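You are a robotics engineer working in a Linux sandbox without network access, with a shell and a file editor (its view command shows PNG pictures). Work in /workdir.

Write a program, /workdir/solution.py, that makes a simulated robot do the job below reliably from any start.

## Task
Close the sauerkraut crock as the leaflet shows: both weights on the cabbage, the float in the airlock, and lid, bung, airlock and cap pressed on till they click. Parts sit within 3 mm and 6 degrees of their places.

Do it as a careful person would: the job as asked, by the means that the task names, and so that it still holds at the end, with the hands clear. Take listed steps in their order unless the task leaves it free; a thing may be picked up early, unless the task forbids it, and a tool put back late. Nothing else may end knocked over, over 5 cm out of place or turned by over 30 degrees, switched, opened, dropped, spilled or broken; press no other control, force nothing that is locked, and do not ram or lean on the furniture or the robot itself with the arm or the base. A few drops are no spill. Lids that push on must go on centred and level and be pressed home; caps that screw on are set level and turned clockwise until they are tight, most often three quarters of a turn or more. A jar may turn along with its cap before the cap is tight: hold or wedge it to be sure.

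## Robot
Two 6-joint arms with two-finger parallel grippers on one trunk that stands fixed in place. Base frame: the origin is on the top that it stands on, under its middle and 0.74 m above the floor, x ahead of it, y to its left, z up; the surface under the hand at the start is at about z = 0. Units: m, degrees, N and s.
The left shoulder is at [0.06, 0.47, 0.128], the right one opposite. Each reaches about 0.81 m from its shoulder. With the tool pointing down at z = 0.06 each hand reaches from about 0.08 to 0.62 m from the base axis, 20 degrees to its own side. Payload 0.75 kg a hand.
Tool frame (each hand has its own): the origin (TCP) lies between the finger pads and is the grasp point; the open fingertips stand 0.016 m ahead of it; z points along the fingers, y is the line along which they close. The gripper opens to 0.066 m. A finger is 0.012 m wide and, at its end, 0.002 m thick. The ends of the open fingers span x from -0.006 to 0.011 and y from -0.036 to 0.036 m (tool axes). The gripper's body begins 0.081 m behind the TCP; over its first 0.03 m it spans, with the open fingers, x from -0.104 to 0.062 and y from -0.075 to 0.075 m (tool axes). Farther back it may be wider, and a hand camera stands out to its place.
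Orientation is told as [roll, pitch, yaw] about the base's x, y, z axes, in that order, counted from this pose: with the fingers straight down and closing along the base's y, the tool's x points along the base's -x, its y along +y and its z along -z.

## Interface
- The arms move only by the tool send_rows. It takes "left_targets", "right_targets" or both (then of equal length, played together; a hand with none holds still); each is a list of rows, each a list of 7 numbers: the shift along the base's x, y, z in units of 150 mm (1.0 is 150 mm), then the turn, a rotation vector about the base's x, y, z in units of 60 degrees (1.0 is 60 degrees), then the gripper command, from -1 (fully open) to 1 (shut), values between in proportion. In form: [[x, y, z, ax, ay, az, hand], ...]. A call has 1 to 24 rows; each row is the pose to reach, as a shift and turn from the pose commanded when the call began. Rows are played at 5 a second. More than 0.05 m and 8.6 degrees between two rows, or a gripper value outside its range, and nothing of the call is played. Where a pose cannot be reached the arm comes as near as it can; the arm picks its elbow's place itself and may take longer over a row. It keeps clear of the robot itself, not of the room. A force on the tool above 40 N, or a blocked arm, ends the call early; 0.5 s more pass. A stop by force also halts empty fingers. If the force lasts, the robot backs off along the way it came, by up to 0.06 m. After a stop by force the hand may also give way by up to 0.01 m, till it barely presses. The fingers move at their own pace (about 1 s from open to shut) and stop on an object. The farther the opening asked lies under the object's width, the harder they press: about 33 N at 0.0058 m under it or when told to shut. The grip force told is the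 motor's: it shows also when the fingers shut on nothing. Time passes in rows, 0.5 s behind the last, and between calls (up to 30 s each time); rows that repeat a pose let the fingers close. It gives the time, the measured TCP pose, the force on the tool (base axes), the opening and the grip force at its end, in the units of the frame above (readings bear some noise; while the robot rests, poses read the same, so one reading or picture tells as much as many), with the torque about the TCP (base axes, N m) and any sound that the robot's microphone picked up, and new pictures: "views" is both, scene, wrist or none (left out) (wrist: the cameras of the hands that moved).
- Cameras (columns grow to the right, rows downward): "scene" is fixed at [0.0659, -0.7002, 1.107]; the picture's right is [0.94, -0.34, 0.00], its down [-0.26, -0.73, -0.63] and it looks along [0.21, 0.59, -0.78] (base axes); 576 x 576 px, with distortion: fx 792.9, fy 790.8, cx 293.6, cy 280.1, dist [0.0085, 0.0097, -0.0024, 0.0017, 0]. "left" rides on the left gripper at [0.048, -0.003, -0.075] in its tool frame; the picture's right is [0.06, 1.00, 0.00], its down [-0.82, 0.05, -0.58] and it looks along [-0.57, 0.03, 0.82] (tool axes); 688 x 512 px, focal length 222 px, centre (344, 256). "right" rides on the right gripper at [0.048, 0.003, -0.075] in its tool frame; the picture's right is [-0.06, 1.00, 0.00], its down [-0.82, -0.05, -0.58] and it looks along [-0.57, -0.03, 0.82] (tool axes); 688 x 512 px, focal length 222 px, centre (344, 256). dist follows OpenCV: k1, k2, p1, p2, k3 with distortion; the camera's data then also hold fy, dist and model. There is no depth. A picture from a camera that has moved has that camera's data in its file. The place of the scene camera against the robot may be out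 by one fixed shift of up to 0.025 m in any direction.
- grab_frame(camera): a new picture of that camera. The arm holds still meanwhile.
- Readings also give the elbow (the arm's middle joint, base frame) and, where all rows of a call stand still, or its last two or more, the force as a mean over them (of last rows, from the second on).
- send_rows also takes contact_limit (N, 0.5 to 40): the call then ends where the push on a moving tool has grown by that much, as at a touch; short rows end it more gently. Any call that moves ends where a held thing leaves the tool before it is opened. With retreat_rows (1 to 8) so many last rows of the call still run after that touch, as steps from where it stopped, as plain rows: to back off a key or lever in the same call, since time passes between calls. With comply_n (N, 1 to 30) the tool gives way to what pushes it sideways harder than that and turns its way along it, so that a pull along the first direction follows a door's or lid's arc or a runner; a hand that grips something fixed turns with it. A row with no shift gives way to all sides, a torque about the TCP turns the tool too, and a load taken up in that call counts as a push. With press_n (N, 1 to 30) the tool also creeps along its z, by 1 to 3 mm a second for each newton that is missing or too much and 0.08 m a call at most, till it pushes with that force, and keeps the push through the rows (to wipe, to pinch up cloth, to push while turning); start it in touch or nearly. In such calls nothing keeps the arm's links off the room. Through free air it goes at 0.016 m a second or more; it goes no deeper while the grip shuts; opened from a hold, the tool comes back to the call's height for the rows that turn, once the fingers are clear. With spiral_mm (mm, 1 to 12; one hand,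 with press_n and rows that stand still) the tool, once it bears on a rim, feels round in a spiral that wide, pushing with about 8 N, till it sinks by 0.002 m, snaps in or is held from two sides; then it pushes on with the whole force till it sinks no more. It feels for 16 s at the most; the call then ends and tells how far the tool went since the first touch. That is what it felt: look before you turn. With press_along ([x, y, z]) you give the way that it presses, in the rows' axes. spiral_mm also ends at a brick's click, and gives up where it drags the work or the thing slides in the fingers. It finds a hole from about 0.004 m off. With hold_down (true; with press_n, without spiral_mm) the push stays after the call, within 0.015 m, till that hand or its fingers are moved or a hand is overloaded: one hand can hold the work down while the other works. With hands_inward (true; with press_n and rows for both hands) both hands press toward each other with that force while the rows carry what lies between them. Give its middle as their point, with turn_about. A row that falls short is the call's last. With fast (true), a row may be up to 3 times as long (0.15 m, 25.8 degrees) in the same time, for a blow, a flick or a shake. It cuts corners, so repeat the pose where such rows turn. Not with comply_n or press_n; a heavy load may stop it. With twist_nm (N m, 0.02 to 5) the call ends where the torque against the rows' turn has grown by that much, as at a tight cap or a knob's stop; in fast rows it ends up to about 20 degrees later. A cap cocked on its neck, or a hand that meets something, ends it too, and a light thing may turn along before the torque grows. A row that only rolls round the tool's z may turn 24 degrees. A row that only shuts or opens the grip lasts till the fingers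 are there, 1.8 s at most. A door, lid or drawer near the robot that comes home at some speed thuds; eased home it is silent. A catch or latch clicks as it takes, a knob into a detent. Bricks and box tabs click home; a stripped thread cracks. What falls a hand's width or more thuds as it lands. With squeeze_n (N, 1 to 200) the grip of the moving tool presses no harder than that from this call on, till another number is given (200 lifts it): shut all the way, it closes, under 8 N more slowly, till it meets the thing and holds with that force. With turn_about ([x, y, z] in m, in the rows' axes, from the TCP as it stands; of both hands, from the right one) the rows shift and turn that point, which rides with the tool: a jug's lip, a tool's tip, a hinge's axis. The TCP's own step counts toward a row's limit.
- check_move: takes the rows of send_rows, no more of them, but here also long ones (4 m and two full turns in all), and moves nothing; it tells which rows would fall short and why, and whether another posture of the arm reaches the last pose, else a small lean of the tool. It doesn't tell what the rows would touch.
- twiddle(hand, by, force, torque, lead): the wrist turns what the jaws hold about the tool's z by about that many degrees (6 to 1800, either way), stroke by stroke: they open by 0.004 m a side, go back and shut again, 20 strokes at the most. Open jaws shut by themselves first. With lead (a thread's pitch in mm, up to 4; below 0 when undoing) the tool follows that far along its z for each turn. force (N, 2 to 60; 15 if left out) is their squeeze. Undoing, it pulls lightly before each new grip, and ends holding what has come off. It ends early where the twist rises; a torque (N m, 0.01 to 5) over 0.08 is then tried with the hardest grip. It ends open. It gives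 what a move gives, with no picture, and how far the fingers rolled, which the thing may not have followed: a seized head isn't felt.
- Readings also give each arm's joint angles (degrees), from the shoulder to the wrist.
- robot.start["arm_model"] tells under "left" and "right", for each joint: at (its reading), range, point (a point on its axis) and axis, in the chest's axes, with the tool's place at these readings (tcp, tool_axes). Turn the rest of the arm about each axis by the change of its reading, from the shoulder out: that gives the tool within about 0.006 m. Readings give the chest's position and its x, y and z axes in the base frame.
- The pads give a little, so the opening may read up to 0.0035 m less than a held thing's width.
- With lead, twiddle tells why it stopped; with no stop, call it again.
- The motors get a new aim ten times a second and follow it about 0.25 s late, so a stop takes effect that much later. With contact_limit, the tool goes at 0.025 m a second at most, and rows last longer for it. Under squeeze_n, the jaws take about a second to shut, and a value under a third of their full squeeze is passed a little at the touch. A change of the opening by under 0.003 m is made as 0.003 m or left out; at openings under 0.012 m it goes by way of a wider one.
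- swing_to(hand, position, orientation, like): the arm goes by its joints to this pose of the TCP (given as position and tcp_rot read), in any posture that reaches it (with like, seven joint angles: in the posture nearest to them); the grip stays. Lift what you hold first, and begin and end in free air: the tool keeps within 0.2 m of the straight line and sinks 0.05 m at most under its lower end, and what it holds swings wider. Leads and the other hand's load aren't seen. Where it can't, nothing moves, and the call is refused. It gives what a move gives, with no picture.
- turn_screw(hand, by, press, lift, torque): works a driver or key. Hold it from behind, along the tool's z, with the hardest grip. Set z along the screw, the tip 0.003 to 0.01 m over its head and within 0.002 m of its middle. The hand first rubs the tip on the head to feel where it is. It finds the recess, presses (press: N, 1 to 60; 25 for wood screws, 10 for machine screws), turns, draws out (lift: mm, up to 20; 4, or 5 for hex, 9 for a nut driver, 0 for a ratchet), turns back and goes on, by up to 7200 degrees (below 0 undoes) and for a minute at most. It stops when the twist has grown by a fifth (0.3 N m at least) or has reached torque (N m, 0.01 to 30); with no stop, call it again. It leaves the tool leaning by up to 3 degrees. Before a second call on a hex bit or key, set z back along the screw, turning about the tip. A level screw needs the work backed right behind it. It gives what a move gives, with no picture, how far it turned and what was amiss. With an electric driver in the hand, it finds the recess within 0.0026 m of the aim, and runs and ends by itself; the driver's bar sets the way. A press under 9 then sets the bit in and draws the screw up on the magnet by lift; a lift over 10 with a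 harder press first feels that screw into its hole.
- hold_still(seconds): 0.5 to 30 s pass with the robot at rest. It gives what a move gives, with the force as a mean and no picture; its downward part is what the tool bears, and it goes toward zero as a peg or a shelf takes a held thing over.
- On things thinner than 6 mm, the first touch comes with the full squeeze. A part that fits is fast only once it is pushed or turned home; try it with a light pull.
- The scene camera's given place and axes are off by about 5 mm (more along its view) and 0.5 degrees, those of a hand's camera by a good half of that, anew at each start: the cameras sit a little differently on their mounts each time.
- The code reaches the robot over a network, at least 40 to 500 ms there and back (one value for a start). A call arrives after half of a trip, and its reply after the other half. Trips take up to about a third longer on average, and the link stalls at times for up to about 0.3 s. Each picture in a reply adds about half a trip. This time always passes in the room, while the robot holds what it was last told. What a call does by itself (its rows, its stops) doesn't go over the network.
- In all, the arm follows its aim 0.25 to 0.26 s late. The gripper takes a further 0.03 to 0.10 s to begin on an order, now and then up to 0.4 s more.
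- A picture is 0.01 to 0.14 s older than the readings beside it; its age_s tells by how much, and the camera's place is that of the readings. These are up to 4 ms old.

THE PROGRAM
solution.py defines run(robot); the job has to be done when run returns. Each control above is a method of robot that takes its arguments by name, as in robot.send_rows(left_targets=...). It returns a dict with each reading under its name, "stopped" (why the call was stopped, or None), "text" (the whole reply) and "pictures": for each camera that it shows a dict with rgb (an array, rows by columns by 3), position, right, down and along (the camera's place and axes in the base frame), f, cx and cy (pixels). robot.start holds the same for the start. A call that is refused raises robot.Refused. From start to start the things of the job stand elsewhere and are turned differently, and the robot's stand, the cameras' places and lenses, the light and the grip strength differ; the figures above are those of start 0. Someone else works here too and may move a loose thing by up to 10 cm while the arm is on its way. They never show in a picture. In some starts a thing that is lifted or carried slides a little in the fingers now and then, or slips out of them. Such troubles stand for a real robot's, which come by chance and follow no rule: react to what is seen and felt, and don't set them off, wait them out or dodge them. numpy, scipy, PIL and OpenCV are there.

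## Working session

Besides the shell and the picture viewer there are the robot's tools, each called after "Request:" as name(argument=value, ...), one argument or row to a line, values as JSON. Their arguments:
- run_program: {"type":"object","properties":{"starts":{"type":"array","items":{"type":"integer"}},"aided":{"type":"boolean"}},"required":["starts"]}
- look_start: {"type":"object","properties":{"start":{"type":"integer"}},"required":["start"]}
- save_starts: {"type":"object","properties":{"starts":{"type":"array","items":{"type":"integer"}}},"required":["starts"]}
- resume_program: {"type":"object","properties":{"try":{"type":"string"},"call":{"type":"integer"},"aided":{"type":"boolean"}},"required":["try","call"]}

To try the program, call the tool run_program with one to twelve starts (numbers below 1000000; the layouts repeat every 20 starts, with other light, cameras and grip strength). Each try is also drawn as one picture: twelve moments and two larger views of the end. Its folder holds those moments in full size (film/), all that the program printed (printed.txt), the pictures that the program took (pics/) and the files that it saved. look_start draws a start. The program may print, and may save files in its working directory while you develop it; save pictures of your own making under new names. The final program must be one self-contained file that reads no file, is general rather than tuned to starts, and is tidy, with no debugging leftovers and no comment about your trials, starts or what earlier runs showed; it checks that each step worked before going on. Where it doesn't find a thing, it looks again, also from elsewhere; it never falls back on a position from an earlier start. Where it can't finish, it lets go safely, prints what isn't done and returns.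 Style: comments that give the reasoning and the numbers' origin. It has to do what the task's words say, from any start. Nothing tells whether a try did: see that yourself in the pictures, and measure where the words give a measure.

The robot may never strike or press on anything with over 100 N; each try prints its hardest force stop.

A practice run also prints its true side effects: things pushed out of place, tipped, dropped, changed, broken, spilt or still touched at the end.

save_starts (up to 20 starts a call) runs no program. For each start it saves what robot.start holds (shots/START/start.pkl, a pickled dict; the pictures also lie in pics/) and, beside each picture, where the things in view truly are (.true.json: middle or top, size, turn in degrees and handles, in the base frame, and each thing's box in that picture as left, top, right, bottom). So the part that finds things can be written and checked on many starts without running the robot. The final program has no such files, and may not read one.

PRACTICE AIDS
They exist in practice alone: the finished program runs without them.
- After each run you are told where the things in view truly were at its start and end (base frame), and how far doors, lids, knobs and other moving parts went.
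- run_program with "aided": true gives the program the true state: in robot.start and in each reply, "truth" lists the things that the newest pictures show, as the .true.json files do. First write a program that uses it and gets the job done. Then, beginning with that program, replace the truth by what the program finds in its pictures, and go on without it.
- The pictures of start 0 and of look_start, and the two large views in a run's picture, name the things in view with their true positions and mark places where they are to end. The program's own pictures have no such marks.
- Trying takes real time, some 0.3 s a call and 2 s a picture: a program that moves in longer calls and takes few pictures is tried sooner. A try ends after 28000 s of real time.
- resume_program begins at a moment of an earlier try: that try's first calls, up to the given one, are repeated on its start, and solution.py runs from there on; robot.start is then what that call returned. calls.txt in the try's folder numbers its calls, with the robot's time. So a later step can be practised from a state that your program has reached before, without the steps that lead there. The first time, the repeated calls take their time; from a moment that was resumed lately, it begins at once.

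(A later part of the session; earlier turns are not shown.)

```bash
cd /workdir/dev; cat src/50_arm.py; cat w_log.py; cat w_drop.py; cat w_blind.py
```

```text
# ---------------------------------------------------------------------------
# Moving.
# ---------------------------------------------------------------------------
class Setback(Exception):
    """A step went wrong in a way that another attempt may mend."""


# The longest row: a little under the interface's 0.05 m and 8.6 degrees.
ROW = np.array([0.042, 7.2 * DEG])
ROW_UNITS = np.repeat([0.15, 60 * DEG], 3)
# N m for each radian that a joint is held back from its aim, from the torque readings under a push.
STIFFNESS = np.array([60, 230, 250, 22, 80, 12])
# How far each joint sags for each metre of lever at the hand's middle: by the arm's own
# weight, and with a weight or the lid in the fingers.  At long reach that comes to 2 or 3 cm.
SAG, LOADED_SAG = np.array([[0, 2.6, 1.5, 7, 3, 0], [0, 3.2, 2.1, 12, 6, 0]]) * DEG
FULL_SQUEEZE = 200  # the interface's number for no limit
FORCE_STOP = 40  # N at which the robot ends a call
# What counts as the same miss in a fine move: sideways, in height, in tilt and in turn.
FINE = np.array([0.3 * MM, 0.3 * MM, MM, DEG, DEG, 0.5 * DEG])


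def dead_band(q):
    """How far friction lets each joint rest behind its aim: half the motion lost when it turns back.

    The shoulder's grows with its load, that is with the wrist's reach.  The wrist joints run freely."""
    reach = norm(links("left", q)[3][..., :2, 3] - SHOULDER["left"][:2], axis=-1)
    return (np.array([0.26, 0.05, 0.45, 0, 0, 0]) + 1.45 * reach[..., None] * np.eye(6)[1]) * DEG


def length_of(twist):
    """How far a twist shifts, and how far it turns."""
    return np.stack([norm(twist[..., :3], axis=-1), norm(twist[..., 3:], axis=-1)], -1)


def densely(path, step):
    """Joint angles along straight legs through the path, at most a step apart."""
    legs = [np.linspace(start, end, 2 + int(abs(end - start).max() / step))[1:] for start, end in zip(path, path[1:])]
    return np.vstack([path[0], *legs])


class Arm:
    def __init__(self, robot, world, side):
        self.robot, self.world, self.side = robot, world, side
        self.offsets = []  # of the camera's reading from the tool's, which has a small fixed error
        self.read(robot.start)
        self.load = None  # the part in the fingers
        self.width = 0.0  # how wide it is between them
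        self.in_hand = None  # its pose in the tool frame
        self.aim = self.q + self.sag(self.q)  # the joint angles that the motors are aiming at
        self.lead = np.zeros(6)  # how far friction keeps them behind that, by the way that they last moved
        self.grip = -1.0
        self.clicks = 0  # push fits heard to take, less those heard to pop apart

    def read(self, reply):
        turned = Rotation.from_euler("xyz", reply[self.side + "_tcp_rot"], degrees=True).as_matrix()
        self.reading = axes_pose(turned, reply[self.side + "_position"]) @ TOOL_DOWN
        offset = np.median(self.offsets, axis=0) if self.offsets else np.zeros(6)
        self.q = inverse(self.side, nudged(self.reading, offset))[0]
        self.gap = reply[self.side + "_finger_gap"]
        self.force = np.array(reply[self.side + "_force"])

    @property
    def tool(self):
        return self.world.tool(self.side, self.q)

    def sag(self, q):
        middle = (forward(self.side, q) @ shift(-Z * HAND_LENGTH / 2))[..., :3, 3]
        heavy = self.load and self.load.shape in (WEIGHT, LID)
        return jacobian(self.side, q, middle)[..., 2, :] * (LOADED_SAG if heavy else SAG)

    def send(self, aims, **options):
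        """Play joint aims as rows.  Returns why the robot stopped early, if it did."""
        for first in range(0, len(aims), 24):
            batch = np.array(aims[first:first + 24])
            rows = between(forward(self.side, self.aim), forward(self.side, batch)) / ROW_UNITS
            rows = np.c_[rows, np.full(len(rows), self.grip)]
            try:
                reply = self.robot.send_rows(**{self.side + "_targets": rows.tolist()}, views="none", **options)
            except self.robot.Refused as refusal:
                raise Setback(f"a move of the {self.side} arm was refused: {refusal}") from refusal
            self.read(reply)
            heard = str(reply.get("heard"))
            self.clicks += ("snap" in heard or "click" in heard) - ("pop" in heard)
            for aim, band in zip(batch, dead_band(batch)):
                self.aim, self.lead = aim, np.clip(self.lead + aim - self.aim, -band, band)
            # After a stop, or a row that fell short, the robot counts from where the tool is.
            if reply["stopped"] or "out of reach" in reply["text"]:
                self.aim, self.lead = self.q, np.zeros(6)
                return reply["stopped"] or "out of reach"
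        return None

    def off_walls(self, path):
        """The path with the upper arm leant back no farther than the walls allow; the forearm keeps its slope."""
        sideways = np.sin(path[:, 0])
        room = abs(np.where(sideways > 0, *self.world.walls) - SHOULDER[self.side][1]) - ELBOW_BACK[1]
        limit = np.arcsin(room / np.maximum(ELBOW_BACK[0] * abs(sideways), room))
        return path + np.outer(np.maximum(-limit - path[:, 1], 0), [0, 1, -1, 0, 0, 0])

    def follow(self, path, pace=1.0, rest=1):
        """Move through free air along a path of joint angles, easing in and out, at this share of the top speed."""
        path = self.off_walls(densely([self.q, *path], 0.25 * DEG))
        leads = [self.lead]
        for step, band in zip(np.diff(path, axis=0), dead_band(path[1:])):
            leads.append(np.clip(leads[-1] + 5 * step, -band, band))
        aims = np.vstack([self.aim, (path + leads + self.sag(path))[1:]])
        poses = forward(self.side, aims)
        progress = np.r_[0, np.cumsum((length_of(between(poses[:-1], poses[1:])) / ROW).max(1) + 1e-9)]
        share = np.linspace(0, 1, 2 + int(1.5 * progress[-1] / pace))[1:]
        marks = np.r_[3 * share**2 - 2 * share**3, np.ones(rest)] * progress[-1]
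        stopped = self.send(np.stack([np.interp(marks, progress, joint) for joint in aims.T], 1))
        if stopped and "blocked" in stopped:
            # A few degrees back along the way take the arm off what it has met.
            self.send(aims[abs(path - self.q).max(1).argmin()::-8][:4])
        if stopped:
            raise Setback(f"the {self.side} arm was stopped: {stopped}")
        # Counting from where the arm has got to keeps the errors of these estimates from adding up.
        self.aim = self.q + self.lead + self.sag(self.q)

    def glide(self, tool, pace=0.3):
        """Move straight to a pose through free air; it lands within some millimetres."""
        step = between(self.tool, tool)
        shares = np.linspace(0, 1, 2 + int((length_of(step) / [0.01, 3 * DEG]).max()))[1:]
        path = self.world.joints(self.side, nudged(self.tool, np.outer(shares, step)))[0]
        self.follow(np.clip(path, Q_LOW - 5 * DEG, Q_HIGH + 3 * DEG), pace)

    def rise(self, height):
        self.glide(raised(self.tool, height))

    def levers(self, spot):
        return jacobian(self.side, self.q + self.world.errors[UNKNOWNS[self.side]][:6], carry(self.tool, spot))

    def lower(self, tool, spot, within=MM, step=7 * MM):
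        """Come down to a pose in short steps, with a spot of the tool frame kept right over its place.

        The three big joints stick by millimetres whenever they turn back, so each keeps to its way
        unless it is far out, and the wrist mends the rest.  It ends early where the hand stops
        following, at about 10 N.  Returns how high the spot still is."""
        stalls, behind = 0, 0.0
        for _ in range(8 + int(length_of(between(self.tool, tool))[0] / step)):
            miss = between(self.tool @ shift(spot), tool @ shift(spot))
            height, aside, levers = -miss[2], norm(miss[:2]), self.levers(spot)
            if (aside < within and height < MM) or (stalls > 1 and behind > min(9 * MM, 2 * height)):
                break
            way = np.linalg.solve(levers, miss)
            far = abs(way) > (0.3 if height > 9 * MM else 0.9) * DEG
            lead = np.sign(np.where(far | (self.lead == 0), way, self.lead)) * dead_band(self.q)
            # Less than the whole rest is asked for, since a joint that breaks loose adds to it.
            drop = min(step, height if height < 3 * MM else 0.7 * height)
            if aside > within + 0.2 * height or (lead * self.lead < 0).any():
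                drop = min(drop, 0.2 * height)
            wanted = np.r_[0.8 * miss[:2], -drop, 0.5 * miss[3:]]
            bounds = np.where(lead > 0, 0, -4 * DEG), np.where(lead < 0, 0, 4 * DEG)
            change = lsq_linear(np.vstack([levers / FINE[:, None], np.eye(6) / (4 * DEG)]),
                                np.r_[wanted / FINE, np.zeros(6)], bounds).x
            if self.send([self.aim + change + lead - self.lead] * 3):
                break
            asked, sunk = -levers[2] @ change, height + between(self.tool @ shift(spot), tool @ shift(spot))[2]
            behind = max(0, behind + asked - sunk)
            stalls = stalls + 1 if sunk < 0.3 * asked or asked < 0.5 * MM < behind else 0
        return -between(self.tool @ shift(spot), tool @ shift(spot))[2]

    def press(self, spot, travel, shove=False):
        """Push straight down at a spot, harder and harder, until something clicks.

        Each joint's aim runs ahead by just what makes it bear its share, so the hand neither
        tips nor pushes sideways.  The push ends if the spot sinks by more than this travel.
        The force reading includes friction, so the robot's stop can come too soon for a stiff
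        fit; a shove adds the last 15 N in a single row, which the stop is too slow to prevent."""
        clicks, start, height = self.clicks, self.aim, carry(self.tool, spot)[2]
        down = np.linalg.solve(self.levers(spot), -np.eye(6)[2])
        per_newton = -self.levers(spot)[2] / STIFFNESS
        stopped, sunk = None, 0.0
        for force in np.arange(5, 60, 4):
            aim = start + sunk * down + force * per_newton
            stopped = self.send([(self.aim + aim) / 2, aim, aim])
            sunk = np.clip(height - carry(self.tool, spot)[2], sunk, sunk + 6 * MM)
            if stopped or self.clicks > clicks or sunk > travel:
                break
            if norm(self.force) > FORCE_STOP - 6:
                stopped = self.send([aim + 15 * per_newton] * 3) if shove else None
                break
        if not stopped:
            self.send(np.linspace(self.aim, start + sunk * down, 7)[1:])

    def set_gap(self, gap, squeeze=FULL_SQUEEZE):
        """Open or shut the fingers to this gap; at 0 they grip with the squeeze given."""
        self.grip = float(np.clip(1 - 2 * gap / OPEN_GAP, -1, 1))
        self.send([self.aim] * 5, squeeze_n=squeeze)

import pickle, time, traceback, builtins, sys
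_LOG=open('detail.txt','w')
def print(*a):
    builtins.print(*a,file=_LOG,flush=True)
    s=' '.join(map(str,a))
    if not s.startswith((' ','[','==','survey')): builtins.print(s[:110] if 'Traceback' not in s else s)
np.set_printoptions(precision=1,suppress=True,linewidth=200)
NM={CROCK:'sauerkraut crock',WEIGHT:'crock weight',LID:'crock lid',BUNG:'rubber bung',CUP:'airlock cup',FLOAT:'airlock float',CAP:'airlock cap'}
def centre(shape,pose): return carry(pose,[0,.0315,.0153]) if shape is WEIGHT else carry(pose,shape.middle)
class Rec:
    def __init__(s,robot):
        s.r=robot;s.start=robot.start;s.Refused=robot.Refused;s.log=[];s.truth=[];s.last=robot.start;s.rec('start',{},robot.start)
    def rec(s,name,kw,rep):
        d={k:v for k,v in rep.items() if k!='pictures'}
        d['pictures']={c:dict(p) for c,p in rep.get('pictures',{}).items()}
        for c,p in d['pictures'].items(): p['rgb']=cv2.imencode('.png',np.ascontiguousarray(p['rgb'][...,::-1]),[cv2.IMWRITE_PNG_COMPRESSION,1])[1]
        s.log.append((name,kw,d))
        if 'time_s' in rep: s.last=rep
        if rep.get('truth') and d['pictures']:
            names={t['name'] for t in rep['truth']};s.truth=rep['truth']+[t for t in s.truth if t['name'] not in names]
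        ex=[l for l in rep['text'].split('\n') if name!='grab_frame' and name!='start' and not l.startswith(('left_','right_','time_s','chest','left joints','right joints','truth','stops so far','head pan','stopped in'))]
        if ex or rep.get('stopped'): print(f'  [{len(s.log)-1}] {name}:',rep.get('stopped'),ex)
    def __getattr__(s,name):
        def f(**kw):
            rep=getattr(s.r,name)(**kw);s.rec(name,kw,rep);return rep
        return f
    def err(s,shape,pose):
        if shape.name=='crock': shape=CROCK
        c=centre(shape,pose);T=[t for t in s.truth if t['name']==NM[shape]]
        if not T: return ''
        t=min(T,key=lambda t:norm(c-t['centre']));return f"err{(c-t['centre'])*1e3} tilt {lean_of(pose)/DEG:.1f}/{t['tilt']}"
    def save(s): pickle.dump(s.log,open('log.pkl','wb'))
def fmt(tw): return f'{tw[:3]*1e3}mm {tw[3:]/DEG}deg'
_look=Job.look
def look(self,arm,*wanted):
    before=arm.in_hand;R=self.robot
    try: return _look(self,arm,*wanted)
    finally:
        s=f'[{len(R.log)-1}] t{R.last["time_s"]:.0f} look {arm.side[0]} gap {arm.gap*1e3:.1f}'
        for p in wanted: s+=f' | {p.shape.name} {R.err(p.shape,p.pose)} sup {LAST.get(p) and round(LAST[p].support,2)}'
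        if arm.load: s+=f' | held {arm.load.shape.name} {R.err(arm.load.shape,arm.tool@arm.in_hand)} sup {self._sup:.2f} slid {fmt(to_twist(inv(before)@arm.in_hand))}'
        print(s)
Job.look=look
LAST={}
_take=Job.take
def take(self,plan):
    print('== take',plan.part.shape.name,plan.arm.side,'ENDS'*(plan.hold is BY_ENDS),round(plan.cost,1),'lean',round(lean_of(plan.part.pose@plan.grasp@TOOL_DOWN)/DEG),'at',np.round(plan.part.middle*1e3),'to',np.round(plan.goal[:3,3]*1e3));_take(self,plan)
Job.take=take
_sits=Job.sits
def sits(self,part,step,w):
    r=_sits(self,part,step,w)
    if part.pose[2,3]>.05: print('   sits',part.shape.name,r,fmt(between(self.on_axis(step.seat),part.pose)))
    return r
Job.sits=sits
_refit=Job.refit_load
def refit(self,arm,view):
    self._sup=0;_refit(self,arm,view);p=view.tool@arm.in_hand;r=fit(view,arm.load.shape,p,belief(p,p,.1*MM,.1*DEG),[]);self._sup=r.support if r else 0
Job.refit_load=refit
_glide=Arm.glide
def glide(self,tool,*a,**k):
    _glide(self,tool,*a,**k)
    if norm(between(tool,self.tool)[:3])>.008: print(f'   glide miss {fmt(between(tool,self.tool))} F{self.force}')
Arm.glide=glide
_lower=Arm.lower
def lower(self,tool,spot,*a,**k):
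    n=len(self.robot.log);tr=[];_s=self.send
    def send(*aa,**kk):
        r=_s(*aa,**kk);tr.append(between(tool@shift(spot),self.tool@shift(spot))[:3]*1e3);return r
    self.send=send;m0=between(tool@shift(spot),self.tool@shift(spot))
    try: r=_lower(self,tool,spot,*a,**k)
    finally: del self.send
    print(f'   lower {r*1e3:.1f} from {m0[:3]*1e3} via',*tr,f'ang {between(tool,self.tool)[3:]/DEG} F{self.force}');return r
Arm.lower=lower
_press=Arm.press
def press(self,spot,*a,**k):
    t0=self.tool@shift(spot);_s=self.send
    def send(*aa,**kk):
        r=_s(*aa,**kk);print(f'     press {fmt(between(t0,self.tool@shift(spot)))} F{self.force} gap {self.gap*1e3:.1f}');return r
    self.send=send
    try: return _press(self,spot,*a,**k)
    finally: del self.send
Arm.press=press
def report(job):
    for p in job.world.parts: print('  ',p.shape.name,np.round(p.middle*1e3),len(p.sightings),job.robot.err(p.shape,p.pose))
    e=job.world.errors;sd=np.sqrt(np.diag(job.world.covariance))
    for s in SIDES:
        i=UNKNOWNS[s];print('  ',s,'dq',np.round(e[i][:6]/DEG,2).tolist(),'sd',np.round(sd[i][:6]/DEG,2).tolist(),'mount',fmt(e[i][6:12]),'base',e[i][12:]*1e3,round(job.world.seat_support[s],2))
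STATES={}
_update=World.update
def update(self,view,parts):
    r=_update(self,view,parts);LAST.update(r)
    if hasattr(view,'call'): STATES[view.call]=dict(side=view.side,pose=view.pose,tool=view.tool,gap=view.gap,masked=np.packbits(view.masked),things=[(p.shape.name+(str(round(p.shape.height*1e3)) if p.shape.name=='crock' else ''),p.pose,r.get(p) and (r[p].support,r[p].seen)) for p in self.parts],carried=[(s.name,p) for s,p in view.carried])
    return r
World.update=update
_view_of=Job.view_of
def view_of(self,arm,picture):
    v=_view_of(self,arm,picture);v.call=(len(self.robot.log)-1,arm.side);return v
Job.view_of=view_of
_save=Rec.save
def save(s): _save(s);pickle.dump(STATES,open('states.pkl','wb'))
Rec.save=save

_survey=Job.survey
def survey(self):
    t=time.process_time();_survey(self);print('survey cpu',round(time.process_time()-t),self.robot.last['time_s']);report(self)
Job.survey=survey
_relocate=Job.relocate
def relocate(self,part,pose):
    print('   relocate',part.shape.name,fmt(between(part.pose,pose)));_relocate(self,part,pose)
Job.relocate=relocate
_search=Job.search
def search(self,*a,**k):
    n=len(self.robot.log);p=_search(self,*a,**k);print(f'   found [{n}..{len(self.robot.log)-1}]',p.shape.name,'level' if p.level else 'askew',np.round(p.middle*1e3),self.robot.err(p.shape,p.pose));return p
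Job.search=search
_push=Job.push_home
def push_home(self,part,step):
    print('== push',part.shape.name);builtins.print('push',part.shape.name);_push(self,part,step)
Job.push_home=push_home
_aside=Job.set_aside
def set_aside(self,arm,places):
    print('== aside',arm.load.shape.name);builtins.print('aside',arm.load.shape.name);_aside(self,arm,places)
Job.set_aside=set_aside
_insert=Job.insert
def insert(self,arm,step,goal):
    t=goal@inv(arm.in_hand);print('== insert',step.shape.name,'at',round(goal[2,3]*1e3,1),'q',np.round(self.world.joints(arm.side,t)[0]/DEG),'lean',round(lean_of(t@TOOL_DOWN)/DEG));_insert(self,arm,step,goal)
Job.insert=insert
SNAPS=open('snaps.pkl','wb')
def snapshot(job):
    import io
    names={id(v):k for k,v in globals().items() if isinstance(v,(Turned,HalfDisc)) or k in('FOUND','NUDGED','ASKEW')};names[id(job.robot)]='robot'
    class P(pickle.Pickler):
        def persistent_id(s,o): return names.get(id(o))
    b=io.BytesIO()
    P(b).dump(dict(world=vars(job.world)|dict(parts=[vars(p) for p in job.world.parts],past=[],cell_shades={},room=job.world.room.astype(np.float32)),arms=[{k:(vars(v) if k=='load' and v else v) for k,v in vars(a).items() if k not in('world',)} for a in job.arms],
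        crock=job.world.parts.index(job.crock) if job.crock in job.world.parts else None,fitted=[job.world.parts.index(p) if p in job.world.parts else None for p in job.fitted],shunned=job.planner.shunned))
    return b.getvalue()
_attempt=Job.attempt
def attempt(self,step,tries):
    sh=self.crock.shape;self.crock.shape=CROCK
    try: pickle.dump((len(self.robot.log)-1,snapshot(self)),SNAPS);SNAPS.flush()
    except Exception as e: print('   snapshot',repr(e))
    self.crock.shape=sh;return _attempt(self,step,tries)
Job.attempt=attempt
_run=run
def run(robot):
    R=Rec(robot)
    try:
        _run(R);print('END MB',__import__('resource').getrusage(0).ru_maxrss//1024,'cpu',round(time.process_time()),'t',R.last['time_s'],'calls',len(R.log))
    except Exception: print(traceback.format_exc())
    finally: R.save()

# ---- practice only: let the load go at a random moment of the carry
_rng=np.random.default_rng(int(time.time()*1e3)%2**31);DROP={'row':None,'n':{}}
P_DROP={WEIGHT:.3,LID:.35,BUNG:.7,CUP:.6,FLOAT:.7,CAP:.7}
_take2=Job.take
def take2(self,plan):
    DROP['row']=None;_take2(self,plan);sh=plan.part.shape
    if DROP['n'].get(sh,0)<1 and _rng.random()<P_DROP[sh]: DROP['row']=int(_rng.integers(1,38))
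Job.take=take2
_send2=Arm.send
def send2(self,aims,**o):
    if not self.load or DROP['row'] is None or sys._getframe(1).f_code.co_name!='follow': return _send2(self,aims,**o)
    k=DROP['row']
    if k+3>len(aims): DROP['row']=max(0,k-len(aims));return _send2(self,aims,**o)
    DROP['row']=None;sh=self.load.shape;DROP['n'][sh]=DROP['n'].get(sh,0)+1
    j=max(0,k-20);r=_send2(self,aims[:j],**o) if j else None
    if r: return r
    batch=np.array(aims[j:k+3]);rows=between(forward(self.side,self.aim),forward(self.side,batch))/ROW_UNITS
    g=np.ones(len(rows));g[-3:]=max(-1,1-2*(self.width+.012)/OPEN_GAP)
    g[-5:-3]=g[-1] if len(g)>4 else 1
    rep=self.robot.send_rows(**{self.side+'_targets':np.c_[rows,g].tolist()},views='none');self.read(rep);self.aim=self.q if rep['stopped'] else batch[-1]
    self.grip=float(g[-1]);_send2(self,[self.aim]*5);self.grip=1.;_send2(self,[self.aim]*6)
    print('DROP',sh.name,'at',np.round(carry(self.tool@self.in_hand,sh.middle)*1e3),'tilt',round(lean_of(self.tool@self.in_hand)/DEG))
    return 'the held thing left the tool'
Arm.send=send2

# ---- practice only: now and then a wanted part is not recognised although it is there
_rngl=np.random.default_rng(int(time.time()*1e3)%2**31);BLIND=Counter()
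_look4=Job.look
def look4(self,arm,*wanted):
    caller=sys._getframe(1).f_code.co_name
    for p in wanted:
        key=caller,len(self.fitted),p.shape.name,bool(arm.load)
        if not BLIND[key] and _rngl.random()<(.04 if caller=='take' else .14 if arm.load else .4):
            BLIND[key]=1;print('BLIND',*key);_t=self.world.track
            self.world.track=lambda v,q,*a: None if q is p else _t(v,q,*a)
            try: return _look4(self,arm,*wanted)
            finally: del self.world.track
    return _look4(self,arm,*wanted)
Job.look=look4
_inside=Job.find_inside
def inside(self,step):
    print('== inside');r=_inside(self,step);print('inside',bool(r),r and self.robot.err(FLOAT,r.pose));return r
Job.find_inside=inside
_pr=print
def print(*a):
    if str(a[0]).startswith('Setback') and "isn't where it was" in str(a[0]): return _pr(' ',*a)
    _pr(*a)
```

```bash
cd /workdir/dev; cp -r src src_v12a; cat /workdir/runs/062_start636/detail.txt | cut -c1-330 | sed -n 1,140p
```

```text
survey cpu 16 93.5
   crock [311. -77.  68.] 13 err[ 2.8 -0.9 -0. ] tilt 0.2/0
   lid [ 184. -307.   19.] 10 err[ 2.  -0.2  0.8] tilt 0.3/0
   weight [334. 113.   7.] 11 err[ 2.4 -1.  -0.9] tilt 0.0/0
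   weight [291. 348.   7.] 12 err[ 3.   0.6 -0.9] tilt 0.2/0
   cap [ 423. -282.    8.] 9 err[ 1.7 -0.4 -0.3] tilt 0.0/0
   bung [492. 121.  13.] 8 err[ 3.4 -0.5 -0.3] tilt 0.0/0
   float [222. 119.  18.] 9 err[ 3.1 -0.5 -0.1] tilt 0.2/0
   airlock [ 588. -195.   18.] 7 err[ 2.3 -0.5 -1.1] tilt 90.0/90
   left dq [0.07, 0.39, -0.22, -0.9, -1.16, -0.73] sd [0.15, 0.07, 0.1, 0.03, 0.09, 0.4] mount [ 0.3  0.9 -0.1]mm [ 0.2 -0.1 -0. ]deg base [-0.5  0.8  2.4] 1.0
   right dq [-0.77, -0.04, 0.13, 1.84, -0.69, 1.5] sd [0.15, 0.08, 0.13, 0.03, 0.09, 0.4] mount [ 0.   1.  -0.9]mm [-0.1 -0.   0. ]deg base [ 0.3 -0.8  1.3] 1.0
== take weight left  2.0 lean 20 at [291. 348.   7.] to [311. -77.  98.]
[35] t118 look l gap 27.0 | weight err[ 2.9  0.6 -0.9] tilt 0.3/0 sup 0.94
[37] t120 look l gap 27.0 | weight err[ 2.9  0.6 -0.8] tilt 0.3/0 sup 0.93
   lower 0.1 from [ 0.7  1.  29.4] via [ 0.6  0.4 21.1] [ 0.5  0.3 17.3] [0.4 0.3 8.6] [-0.  -0.5  1.4] [ 0.2 -0.3  0.1] ang [ 0.3  0.4 -0.1] F[ 0.3 -1.4  3.1]
[46] t134 look l gap 13.3 | held weight err[ 3.3  1.2 -1. ] tilt 1.6/0 sup 0.87 slid [ 0.1 -0.  -0.2]mm [ 0.   0.3 -0.1]deg
== insert weight at 98.5 q [-68.  40.  50.   1.  73.   3.] lean 19
[49] t145 look l gap 13.3 | crock err[ 2.8 -0.8 -0. ] tilt 0.2/0 sup 0.94 | held weight err[ 3.   1.  -0.5] tilt 0.2/2 sup 0.87 slid [ 0.1 -0.  -0.1]mm [ 0.   0.2 -0.1]deg
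   lower -0.6 from [-9.6 13.6 26.8] via [ 2.4  4.9 21.1] [ 0.7  0.6 16.6] [-0.2 -0.1  6.3] [-0.7  0.   2.8] [-0.2  0.1 -0.6] ang [ 0.1 -0.3 -0.2] F[ 1.   0.1 -0.2]
[55] t153 look l gap 13.3 | crock err[ 2.9 -0.8 -0. ] tilt 0.2/0 sup 0.97 | held weight err[ 3.4  0.7 -1.2] tilt 0.3/2 sup 0.84 slid [ 0. -0.  0.]mm [-0.1  0.1 -0. ]deg
   lower -2.9 from [-0.2  0.1  3.7] via [-0.4 -0.6 -0.4] [-0.5 -0.6 -0.9] [-0.3  0.7 -3.3] [ 0.5 -0.5 -3. ] [-1.4 -0.2 -7.4] [ 1.4  0.5 -6.7] [-0.1  1.8 -7.4] [ 1.1 -1.  -2.9] ang [ 1.2 -1.9  0.2] F[-1.3  3.3 -2.1]
   lower 1.4 from [ 1.2 -1.  11.6] via [ 0.1 -2.6 11.2] [-0.1 -0.3  8.3] [-0.9  0.1  1.2] [0.8 1.  0.8] [0.9 1.  1.1] [1.  1.  1.4] ang [0.3 0.1 0.1] F[ 3.8 -8.6 -1.6]
   lower 0.8 from [ 3.   1.7 26.4] via [-1.9 -0.9 21.3] [-0.8 -0.5 14.1] [-0.4 -1.3 12.7] [-0.4 -1.   4. ] [-0.1  0.7  2.1] [0.1 0.2 0.8] ang [ 0.4 -0.3  0. ] F[  5.  -13.2   1.3]
[79] t192 look l gap 65.9 | weight err[ 2.9  0.6 -0.3] tilt 0.1/0 sup 0.87
   sits weight True [ 0.1  0.3 -0.1]mm [ -0.1   0.  110.7]deg
== take weight left  2.5 lean 20 at [334. 113.   7.] to [311. -77.  99.]
[83] t206 look l gap 26.6 | weight err[ 2.5 -1.1 -1. ] tilt 0.1/0 sup 0.92
[85] t208 look l gap 26.6 | weight err[ 2.5 -1.1 -1. ] tilt 0.3/0 sup 0.87
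   lower 0.0 from [-1.7  0.3 30.6] via [-0.8 -0.5 20.7] [-1.4 -0.2 11.7] [ 0.1 -0.2  3.4] [ 0.2 -0.3  2.6] [-0.2  0.   0. ] ang [ 0.3 -0.3 -0.1] F[ 1.1 -0.9  5.5]
[94] t222 look l gap 13.3 | held weight err[ 3.3 -0.8 -0.7] tilt 0.5/1 sup 0.88 slid [ 0.2 -0.1 -0.8]mm [ 0.  -0.6  0.3]deg
== insert weight at 98.5 q [-62.  40.  50.  -2.  72.   9.] lean 20
[98] t236 look l gap 13.3 | crock err[ 2.9 -0.8  0. ] tilt 0.3/0 sup 0.95 | held weight err[ 2.8 -0.1 -1.3] tilt 3.4/2 sup 0.84 slid [ 2.  -0.2 -7.3]mm [ 0.8 -2.7 -0.1]deg
   lower 0.9 from [-4.6 10.3 20.5] via [-1.6  3.8 13.7] [-0.7  0.8 10.4] [-0.2 -0.2  1.4] [-0.4 -0.   0.9] ang [-1.  -0.9 -0.1] F[-6.9 14.2 -7.5]
[103] t243 look l gap 13.3 | crock err[ 2.9 -0.8  0. ] tilt 0.3/0 sup 0.94 | held weight err[ 2.2 -0.5 -1.3] tilt 1.3/1 sup 0.93 slid [ 0.1  0.  -0.1]mm [ 0.1 -0.   0. ]deg
   lower -1.0 from [-0.5 -0.1  5.1] via [-0.2 -0.5  1.6] [ 1.  -0.9 -0.2] [0.1 0.7 0.3] [ 0.6 -1.5 -3.1] [-1.3  1.8  1.4] [ 0.2 -1.7  0.9] [-0.4  1.8 -1.6] [ 0.6 -0.4 -1. ] ang [ 0.1 -0.6  0.1] F[ 3.3 -4.1  0.3]
   lower 0.2 from [ 0.7 -0.4 13.5] via [-0.5  1.6 13.8] [ 0.4 -0.5 12.9] [ 0.6 -0.7 10.5] [-1.2  0.7 -5. ] [-2.2  1.8 -4.8] [-0.7  0.5  0.2] ang [ 0.4 -0.3  0.2] F[ 2.  -2.2 -4.4]
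   lower 4.8 from [-2.5 -0.1 25.2] via [ 1.1 -0.7 24.6] [ 1.1  0.  19.9] [ 0.2 -1.  14.9] [-0.2 -0.6 13. ] [1.1 0.2 5.7] [0.9 0.3 5.1] [ 0.9 -0.1  4.8] ang [-0.  -0.1 -0.2] F[-1.3  2.3 -1.9]
Setback: the weight doesn't go all the way in
  [126] send_rows: stopped in row 7 (left hand): the held thing left the tool; the commanded pose is now the measured one []
Setback: the left arm was stopped: stopped in row 7 (left hand): the held thing left the tool; the commanded pose is now the measured one
   glide miss [-7.3 14.4  4. ]mm [-1.4 -0.7 -0.2]deg F[ 3.5 -7.9  0.8]
   found [131..140] weight level [325. -70. 142.] err[-5.3 -2.1 36. ] tilt 0.1/0
   sits weight False [-11.1  -1.8  36.1]mm [ -0.   -0.1 -69.9]deg
== take weight right  1.1 lean 10 at [325. -70. 142.] to [311. -77.  99.]
   relocate weight [8.4 4.3 1.8]mm [0.4 0.1 0.4]deg
[144] t337 look r gap 27.0 | weight err[ 5.8 -3.5 36.1] tilt 0.1/0 sup 0.86
[146] t340 look r gap 27.0 | weight err[ 6.1 -3.6 35.8] tilt 0.2/0 sup 0.93
   lower -1.2 from [-0.4  0.3 29.8] via [-0.3 -0.1 18.8] [-0.3 -0.2 10. ] [ 0.1 -0.3  9.5] [0.4 0.4 5. ] [0.4 0.1 2.9] [ 0.  -0.7 -1.2] ang [ 0.   0.1 -0.1] F[5.6 8.8 2.4]
  Setback: the weight isn't where it was
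   found [158..166] weight level [328. -73. 142.] err[-2.  -5.1 36. ] tilt 0.1/0
   sits weight False [-7.5 -5.9 36. ]mm [  0.1  -0.1 -69.7]deg
== take weight right  3.1 lean 20 at [328. -73. 142.] to [311. -76.  99.]
   relocate weight [ 7.6  4.3 -1.3]mm [-0.1  0.   1.4]deg
[171] t404 look r gap 27.0 | weight err[ 5.3  0.1 36.2] tilt 0.0/0 sup 0.7
   relocate weight [ 0.4  2.2 -8.3]mm [ 0.3 -0.  -0.2]deg
[173] t406 look r gap 27.0 | weight err[ 7.   0.4 36.1] tilt 0.0/0 sup 0.62
   lower -0.8 from [-2.  -0.4 30. ] via [-1.1 -0.4 21.2] [-0.4 -1.6 12.2] [-0.6 -1.1  3. ] [ 0.6  0.7 -0.8] ang [0.1 0.6 0.1] F[2.9 1.8 2.3]
  Setback: the weight isn't where it was
   found [183..192] weight level [327. -71. 142.] err[-3.1 -3.2 35.7] tilt 0.0/0
   sits weight False [-8.8 -4.2 35.7]mm [ -0.   -0.  -69.8]deg
== take weight right  4.3 lean 10 at [327. -71. 142.] to [311. -76.  99.]
   relocate weight [ 8.1  2.3 -4.5]mm [-0.6 -0.4 -1. ]deg
[196] t471 look r gap 26.6 | weight err[ 5.  -0.2 36.1] tilt 0.0/0 sup 0.7
[198] t474 look r gap 26.6 | weight err[ 5.3  0.  36. ] tilt 0.0/0 sup 0.69
   lower -2.2 from [-0.4 -1.  30.3] via [ 0.2 -0.7 28.5] [-0.2 -1.  16.1] [-0.4 -1.   7.1] [0.4 0.  5.5] [ 0.1 -0.2  2.4] [-0.1 -0.6 -2.2] ang [-0.1  0.3 -0.3] F[ 6.  10.1  2. ]
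  Setback: the weight isn't where it was
   found [210..218] weight level [328. -71. 142.] err[-2.3 -2.9 35.7] tilt 0.1/0
   sits weight False [-7.8 -3.7 35.5]mm [ -0.1  -0.1 -69.8]deg
== take weight right  6.1 lean 30 at [328. -71. 142.] to [311. -76.  99.]
   relocate weight [ 8.4 -0.4 -6.2]mm [-1.2 -0.5 -1.2]deg
[222] t534 look r gap 26.6 | weight err[ 6.5 -7.  36. ] tilt 0.2/0 sup 0.86
[224] t537 look r gap 26.6 | weight err[ 6.5 -7.  36. ] tilt 0.2/0 sup None
  Setback: the weight isn't where it was
   found [228..252] weight level [327. -74. 142.] err[-3.5 -6.  35.6] tilt 0.2/0
   sits weight False [-8.9 -6.5 35.2]mm [  0.1  -0.1 -69.8]deg
== take weight right  7.1 lean 20 at [327. -74. 142.] to [311. -76.  99.]
   relocate weight [ 7.7  7.  -3.2]mm [ 0.2 -0.1  0. ]deg
[256] t637 look r gap 26.6 | weight err[ 4.3  1.3 36.1] tilt 0.0/0 sup 0.72
[258] t640 look r gap 26.6 | weight err[ 4.7  1.5 35.9] tilt 0.1/0 sup 0.83
   lower -2.2 from [-1.2  0.7 30.1] via [-0.5  0.3 23.9] [ 0.7  0.2 14.7] [ 0.2 -1.1  4.9] [-0.8  0.2  4.5] [0.2 0.2 1.1] [-0.  -0.3 -2.2] ang [-0.   0.3  0.1] F[1.7 1.7 2.2]
  Setback: the weight isn't where it was
   found [270..279] weight level [328. -71. 142.] err[-2.5 -2.8 35.7] tilt 0.1/0
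   sits weight False [-8.2 -3.5 35.3]mm [ -0.   -0.  -69.9]deg
== take weight left  8.7 lean 30 at [328. -71. 142.] to [311. -76.  99.]
   relocate weight [10.   1.2 -1. ]mm [ 0.5 -0.2  1.4]deg
[282] t703 look l gap 26.6 | weight err[ 2.7  5.9 36. ] tilt 0.1/0 sup 0.9
[284] t706 look l gap 26.6 | weight err[ 5.6  5.7 36.3] tilt 0.2/0 sup 0.68
   lower -0.6 from [-4.5 -1.1 28.6] via [-1.1 -0.3 22.8] [ 1.3  1.3 15.1] [1.  0.4 6.7] [-0.5 -0.4  1. ] [-0.5 -0.2 -0.6] ang [-0.   0.9 -0.2] F[-0.2 -2.2  3.9]
  Setback: the weight isn't where it was
Not done: the weight isn't in its place; the lid isn't in its place; the bung isn't in its place; the airlock isn't in its place; the float isn't in its place; the cap isn't in its place.
END MB 303 cpu 61 t 731.8 calls 296
```

```bash
cd /workdir/dev; sed -n 308,335p src/70_job.py; cat src/30_vision.py
```

```text
    def on_axis(self, height):
        return shift(carry(self.crock.pose, Z * height) + self.drift)

    def goals_for(self, step):
        """The poses in which to let the part go.  The first weight may be turned any way; the second faces it."""
        if step.shape is not WEIGHT:
            return [self.on_axis(step.release)]
        if self.fitted:
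            return [self.on_axis(step.release) @ turn(2, yaw_of(self.fitted[0].pose) + np.pi)]
        return self.on_axis(step.release) @ SPINS

    def loose(self, shape):
        return [part for part in self.world.parts if part.shape is shape and part not in self.fitted]

    def sits(self, part, step, within):
        """Whether a part lies within this distance of its place, and within the task's 6 degrees less a margin."""
        facing = step.shape is WEIGHT and self.fitted and part is not self.fitted[0]
        yaw = yaw_of(self.fitted[0].pose) + np.pi if facing else yaw_of(part.pose)
        miss = between(part.pose @ shift(part.shape.middle),
                       self.on_axis(step.seat) @ turn(2, yaw) @ shift(part.shape.middle))
        return (length_of(miss) < [within, 5 * DEG]).all()

    def clicks(self):
        return sum(arm.clicks for arm in self.arms)

    def clicked(self, step):
        """Whether this step's part has been heard to take, and not to pop off again."""
        return bool(step.push) and self.clicks() > self.earlier_clicks


# ---------------------------------------------------------------------------
# Seeing.  Colour proposes a part; its model's edges, fitted to the picture,
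# tell whether it is one and where it is, to a fraction of a pixel.
# ---------------------------------------------------------------------------
# Colours as ranges of log(R/G), log(G/B) and log brightness, each less the
# table's, which takes out the camera's colour cast and exposure.
COLOURS = {"table": ((-0.045, 0.055), (-0.075, 0.08), (-0.75, 0.45)),
           "green": ((-0.25, -0.055), (0.0, 0.5), (-0.7, 1)),
           "wood": ((0.055, 0.17), (0.07, 0.45), (-0.6, 1)),
           "clay": ((0.17, 0.46), (-0.05, 0.42), (-1.6, 0.3)),
           "amber": ((0.05, 0.5), (0.5, 4), (-1.5, 1)),
           "red": ((0.42, 3), (-0.5, 0.45), (-2, 0.5)),
           "black": ((-0.3, 0.1), (-0.5, 0.1), (-4, -0.62)),
           "pale": ((-0.4, -0.04), (-0.6, -0.07), (-0.45, 1.5))}
# The outline of a finger and its carriage, as (x, outwards from the pad, z).
FINGER_HULL = [(-0.002, 0, 0.0165), (0.0098, 0, 0.0165), (0.0155, 0.0145, -0.015), (-0.029, 0.007, -0.06),
               (0.031, 0.006, -0.057), (0.031, 0.027, -0.055), (-0.025, 0.007, -0.082), (-0.025, 0.03, -0.082),
               (0.02, 0.007, -0.074), (0.02, 0.03, -0.074)]

# pose is the best guess; unbiased is what the picture alone says, as sure as its
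# information matrix; support is the share of the edge points in sight (seen) that fit.
Fit = namedtuple("Fit", "pose unbiased information support seen")


class View:
    """One picture of a hand camera.  pose is the camera's, by the latest calibration."""

    def __init__(self, side, picture, gap):
        self.side, self.gap = side, gap
        self.rgb = np.ascontiguousarray(picture["rgb"])
        self.focal = picture["f"]
        self.centre = np.array([picture["cx"], picture["cy"]]) - 0.5
        self.size = np.array(self.rgb.shape[1::-1])
        self.pose = axes_pose(np.array([picture[key] for key in ("right", "down", "along")]).T, picture["position"])
        self.read_tool = self.pose @ inv(CAMERA_MOUNT[side])
        self.q = inverse(side, self.read_tool)[0]
        self.tool = self.read_tool
        self.tint = np.zeros(3, np.float32)
        self.masked = np.zeros(self.rgb.shape[:2], bool)
        self.carried = []  # (shape, pose) of what the hands hold

    def mask_robot(self, centres, radii):
        """Leave out this hand's fingers, and the balls that fill the other arm."""
        mask = self.silhouette(on_fingers(FINGER_HULL, self.gap), self.tool).astype(np.uint8)
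        mask[-50:] = 1  # the rail that the fingers run on
        for pixel, depth, radius in zip(*self.project(centres), radii):
            if depth > 1.5 * radius and norm(pixel - self.centre) < 600:
                cv2.circle(mask, pixel.astype(int), int(1.3 * self.focal * radius / depth), 1, -1)
        self.masked = cv2.dilate(mask, np.ones((7, 7))) > 0

    def project(self, points, pose=np.eye(4)):
        """Pixels and depths of points given in the frame at this pose."""
        local = carry(inv(self.pose) @ pose, points)
        return local[..., :2] / np.maximum(local[..., 2:], 2 * MM) * self.focal + self.centre, local[..., 2]

    def rays(self, pixels):
        flat = (np.asarray(pixels, float) - self.centre) / self.focal
        return np.concatenate([flat, np.ones(flat.shape[:-1] + (1,))], -1) @ self.pose[:3, :3].T

    def on_level(self, pixels, height):
        """Where the rays through these pixels meet a level plane (far off, if they don't)."""
        rays = self.rays(pixels)
        return self.pose[:3, 3] + rays * ((height - self.pose[2, 3]) / np.minimum(rays[..., 2:], -0.02))

    def sample(self, layer, pixels, outside):
        """Values of a picture-sized array at these pixels."""
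        index = np.rint(pixels).astype(int)
        inside = ((index >= 3) & (index < self.size - 3)).all(-1)
        index = np.clip(index, 0, self.size - 1)
        values = layer[index[..., 1], index[..., 0]]
        values[~inside] = outside
        return values

    def shades(self):
        """The picture in the terms of COLOURS, and where its green is at the ceiling."""
        smooth = cv2.GaussianBlur(self.rgb.astype(np.float32), (0, 0), 1.0)
        red, green, blue = np.moveaxis(np.log(smooth + 4), -1, 0)
        return np.dstack([red - green, green - blue, (red + green + blue) / 3]), smooth[..., 1] > 247

    def coloured(self, colour):
        low, high = np.array(COLOURS[colour]).T + self.tint
        shades, glare = self.shades()
        if colour in ("wood", "amber"):
            # Strong light cuts off their red wherever they outshine the table, and in glare their green too.
            low = low - 0.3 * np.dstack([glare | (shades[..., 2] > self.tint[2]), glare, 0 * glare])
        return ((shades >= low) & (shades <= high)).all(-1) & ~self.masked

    def silhouette(self, pieces, pose):
        mask = np.zeros(self.rgb.shape[:2], np.uint8)
        for piece in pieces:
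            pixels, depth = self.project(piece, pose)
            if (depth > 0).sum() > 2:
                corners = np.rint(np.clip(pixels[depth > 0], -4000, 4000) * 8).astype(np.int32)
                cv2.fillConvexPoly(mask, cv2.convexHull(corners), 1, shift=3)
        return mask > 0

    def hidden(self, points, things):
        """Which of these points lie behind one of the things, given as (shape, pose)."""
        rays = self.pose[:3, 3] - points
        length = norm(rays, axis=1, keepdims=True)
        steps = np.r_[np.arange(0.7, 10, 1.0), np.arange(10, 330, 3.0)] * MM
        samples = points[:, None] + (rays / length)[:, None] * np.minimum(steps, length)[..., None]
        hidden = np.zeros(len(points), bool)
        for shape, pose in things:
            local = carry(inv(pose), samples)
            near = (abs(local - shape.middle) < max(shape.radius, shape.height / 2) + 2 * MM).all(-1)
            hidden[np.nonzero(near)[0][shape.distance(local[near]) < -0.35 * MM]] = True
        return hidden

    def visible_edges(self, shape, pose, others):
        """Model points in sight, their pixels and their steps along the edge in pixels."""
        points, steps = shape.edges(carry(inv(pose), self.pose[:3, 3]))
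        pixels, depth = self.project(points, pose)
        # The camera is between the fingers, so they never hide what is held between them.
        aside = abs(carry(inv(self.tool) @ pose, points)[:, 1] - FINGER_MIDDLE[1])
        held = (aside < self.gap / 2 + 2 * MM) & (depth < 0.14)
        framed = (depth > 0.02) & (abs(pixels - self.centre) < self.centre - 3).all(1)
        keep = framed & (held | ~self.sample(self.masked, pixels, True))
        if others is not None:
            keep[keep] = ~self.hidden(carry(pose, points[keep]), [(shape, pose), *others])
        along = self.project(points + steps * 0.01, pose)[0] - pixels
        return points[keep], pixels[keep], along[keep] * 100

    def in_sight(self, shape, pose, others):
        """The length of a thing's edges that shows, in pixels."""
        return norm(self.visible_edges(shape, pose, others)[2], axis=1).sum()

    def profiles(self, pixels, tangents, reach):
        """Offsets across each edge, half a pixel apart, and the colour contrast at each."""
        normals = tangents[:, ::-1] * [-1, 1]
        offsets = np.arange(-reach - 3, reach + 3.1, 0.5)
        total = 0
        for along in (-1, 0, 1):
            at = (pixels + along * tangents)[:, None] + offsets[:, None] * normals[:, None]
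            total = total + cv2.remap(self.rgb, at.astype(np.float32), None, cv2.INTER_LINEAR,
                                      borderMode=cv2.BORDER_REPLICATE).astype(np.float32)
        return offsets, norm(ndimage.gaussian_filter1d(total / 3, 1.2, axis=1, order=1), axis=2) * 2

    def nearest_edges(self, pixels, tangents, reach):
        """Offset to the best edge across each model point, and whether it stands out of the grain."""
        offsets, contrast = self.profiles(pixels, tangents, reach)
        middle = contrast[:, 1:-1]
        peak = (middle >= contrast[:, 2:]) & (middle > contrast[:, :-2]) & (abs(offsets[1:-1]) <= reach)
        merit = np.minimum(middle, 25) * peak * np.exp(-0.5 * (offsets[1:-1] / (0.6 * reach)) ** 2)
        best, rows = merit.argmax(1) + 1, np.arange(len(pixels))
        before, top, after = (contrast[rows, best + k] for k in (-1, 0, 1))
        vertex = 0.25 * (before - after) / np.minimum(before - 2 * top + after, -1e-6)
        return offsets[best] + np.clip(vertex, -0.5, 0.5), (top > 5) & peak[rows, best - 1]

    def best_slide(self, pixels, tangents, reach):
        """The shift of the whole model that lays it on the most contrast, as offsets across its edges."""
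        offsets, contrast = self.profiles(pixels, tangents, reach)
        contrast = ndimage.gaussian_filter1d(np.minimum(contrast, 15), 1.5, axis=1)
        grid = np.arange(-reach, reach + 0.1, 1.0)
        slides = np.stack(np.meshgrid(grid, grid), -1).reshape(-1, 2)
        slides = slides[norm(slides, axis=1) <= reach]
        across = slides @ (tangents[:, ::-1] * [-1, 1]).T
        merit = contrast[np.arange(len(pixels)), np.rint((across - offsets[0]) * 2).astype(int)].mean(1)
        return across[(merit * (1 - 0.15 * (norm(slides, axis=1) / reach) ** 2)).argmax()]


def belief(pose, frame, shifts, turns):
    """Information matrix, in the part's frame, for these spreads along the axes of another frame."""
    local = inv(frame) @ pose
    change = np.kron(np.eye(2), local[:3, :3])
    change[:3, 3:] = np.cross(local[:3, 3], local[:3, :3].T).T
    return change.T @ np.diag(1 / np.r_[np.ones(3) * shifts, np.ones(3) * turns] ** 2) @ change


VAGUE = belief(np.eye(4), np.eye(4), 0.02, 10 * DEG)


def fit(view, shape, guess, prior, others=(), slide=0):
    """The pose near the guess at which the shape's edges lie on the picture's; None if out of sight.

    slide is how many pixels the guess may be off.  others are the things that may hide the shape."""
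    pose = guess
    for reach in ([slide] if slide else []) + [5, 3.5, 2.5, 2]:
        points, pixels, steps = view.visible_edges(shape, pose, others)
        if len(points) < 12:
            return None
        spacing = norm(steps, axis=1) + 1e-9
        tangents = steps / spacing[:, None]
        if slide:
            offsets, found = view.best_slide(pixels, tangents, int(reach)), np.ones(len(points), bool)
            slide, reach = 0, 1000
        else:
            offsets, found = view.nearest_edges(pixels, tangents, reach)
        normals = tangents[:, ::-1] * [-1, 1]
        targets = pixels + offsets[:, None] * normals
        # An edge is placed to about 0.4 px; points under 3 px apart share that error.
        share = np.minimum(spacing / 3, 1)
        for _ in range(3):
            pixels, depth = view.project(points, pose)
            misses = ((pixels - targets) * normals).sum(1)
            pull = np.c_[normals * view.focal, -(normals * (pixels - view.centre)).sum(1)] / depth[:, None]
            pull = pull @ view.pose[:3, :3].T @ pose[:3, :3]
            rows = np.c_[pull, np.cross(points, pull) * [1, 1, not shape.round]]
            weights = found * share / 0.4**2 / (1 + (misses / (reach / 4)) ** 2)
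            information = rows.T @ (rows * weights[:, None])
            gradient = rows.T @ (weights * misses)
            unbiased = pose @ from_twist(-np.linalg.solve(information + VAGUE, gradient))
            pose = pose @ from_twist(-np.linalg.solve(information + prior,
                                                      gradient + prior @ to_twist(inv(guess) @ pose)))
    return Fit(pose, unbiased, information, np.average(found & (abs(misses) < 1), weights=share), share.sum())


def painted(view, shape, pose):
    """Where a part's own colour should show.  For the crock that is the cabbage seen through its mouth."""
    if shape is CROCK:
        mouth, cabbage = (view.silhouette([arc(64 * MM, height)[0]], pose) for height in (RIM, CABBAGE))
        return mouth & cabbage & ~view.masked
    return view.silhouette(shape.pieces, pose) & ~view.masked


def centred(view, shape, pose, pixel, height):
    """The pose slid sideways until the middle of what shows of it, at about this height, is at the pixel."""
    moments = cv2.moments(painted(view, shape, pose).astype(np.uint8))
    if not moments["m00"]:
        return pose
    middle = np.array([moments["m10"], moments["m01"]]) / moments["m00"]
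    return shift((view.on_level(pixel, height) - view.on_level(middle, height)) * [1, 1, 0]) @ pose


def stem_evidence(view, pose):
    """Pale points less other points where the airlock's stem would stick out, if it lay at this pose."""
    pixels = view.project(np.outer(np.arange(4, 19) * MM, Z), pose)[0]
    covered = cv2.dilate(view.silhouette(CUP.pieces[:1], pose).astype(np.uint8), np.ones((5, 5))) > 0
    free = ~view.sample(covered | view.masked, pixels, True)
    return (2 * view.sample(view.coloured(CUP.colour), pixels, False) - 1)[free].sum()


def overlap(first, second):
    return np.count_nonzero(first & second) / max(np.count_nonzero(first | second), 1)


def on_table(points):
    """Within the arms' reach and ahead of the robot."""
    return (points[..., 0] > -0.02) & (points[..., 0] < 0.85) & (abs(points[..., 1]) < 0.66)


def detect(view, shape, rests, others, slack):
    """The parts of this shape that the picture shows, as (merit, Fit), the best first.

    slack is how far the camera may be from its calibrated pose, as (shift, turn)."""
    mask = view.coloured(shape.colour)
    if shape is CROCK:
        mask |= view.coloured(WEIGHT.colour)  # the weights may cover the cabbage
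    mask = cv2.morphologyEx(mask.astype(np.uint8), cv2.MORPH_CLOSE, np.ones((3, 3)))
    _, labels, stats, centroids = cv2.connectedComponentsWithStats(mask)
    finds = []
    for label in np.flatnonzero(stats[1:, cv2.CC_STAT_AREA] > 50) + 1:
        blob = ndimage.binary_fill_holes(labels == label) if shape in (LID, CUP, BUNG) else labels == label
        tries = []
        for rest in rests:
            height = (RIM + CABBAGE) / 2 if shape is CROCK else carry(rest, shape.middle)[2]
            place = view.on_level(centroids[label], height) * [1, 1, 0]
            if not on_table(place) or norm(place - view.pose[:3, 3]) > 0.62:
                continue
            if not 0.3 < blob.sum() / max(painted(view, shape, shift(place) @ rest).sum(), 1) < 2:
                continue
            yaws = [0] if shape.round and abs(rest[2, 2]) > 0.99 else np.arange(0, 360, 12) * DEG
            poses = [centred(view, shape, pose, centroids[label], height)
                     for pose in shift(place) @ turn(2, yaws) @ rest]
            merits = np.array([overlap(blob, painted(view, shape, pose)) for pose in poses])
            # The best turn and its opposite: an outline hardly tells them apart.
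            tries += [poses[(merits.argmax() + k) % len(yaws)] for k in {0, len(yaws) // 2}
                      if merits.max() > 0.4]
        results = []
        for guess in tries:
            prior = belief(guess, shift(carry(guess, shape.middle)), (0.03, 0.03, slack[0]), (slack[1], slack[1], 0.3))
            result = fit(view, shape, guess, prior, others, slide=4 + 0.2 * np.sqrt(blob.sum()))
            if result and result.seen > 12:
                match = overlap(blob, painted(view, shape, result.pose))
                if match > 0.62 and result.support > 0.5:
                    results.append((match + result.support, result))
        if results:
            finds.append(max(results, key=lambda each: each[0]))
    return sorted(finds, key=lambda each: -each[0])
```

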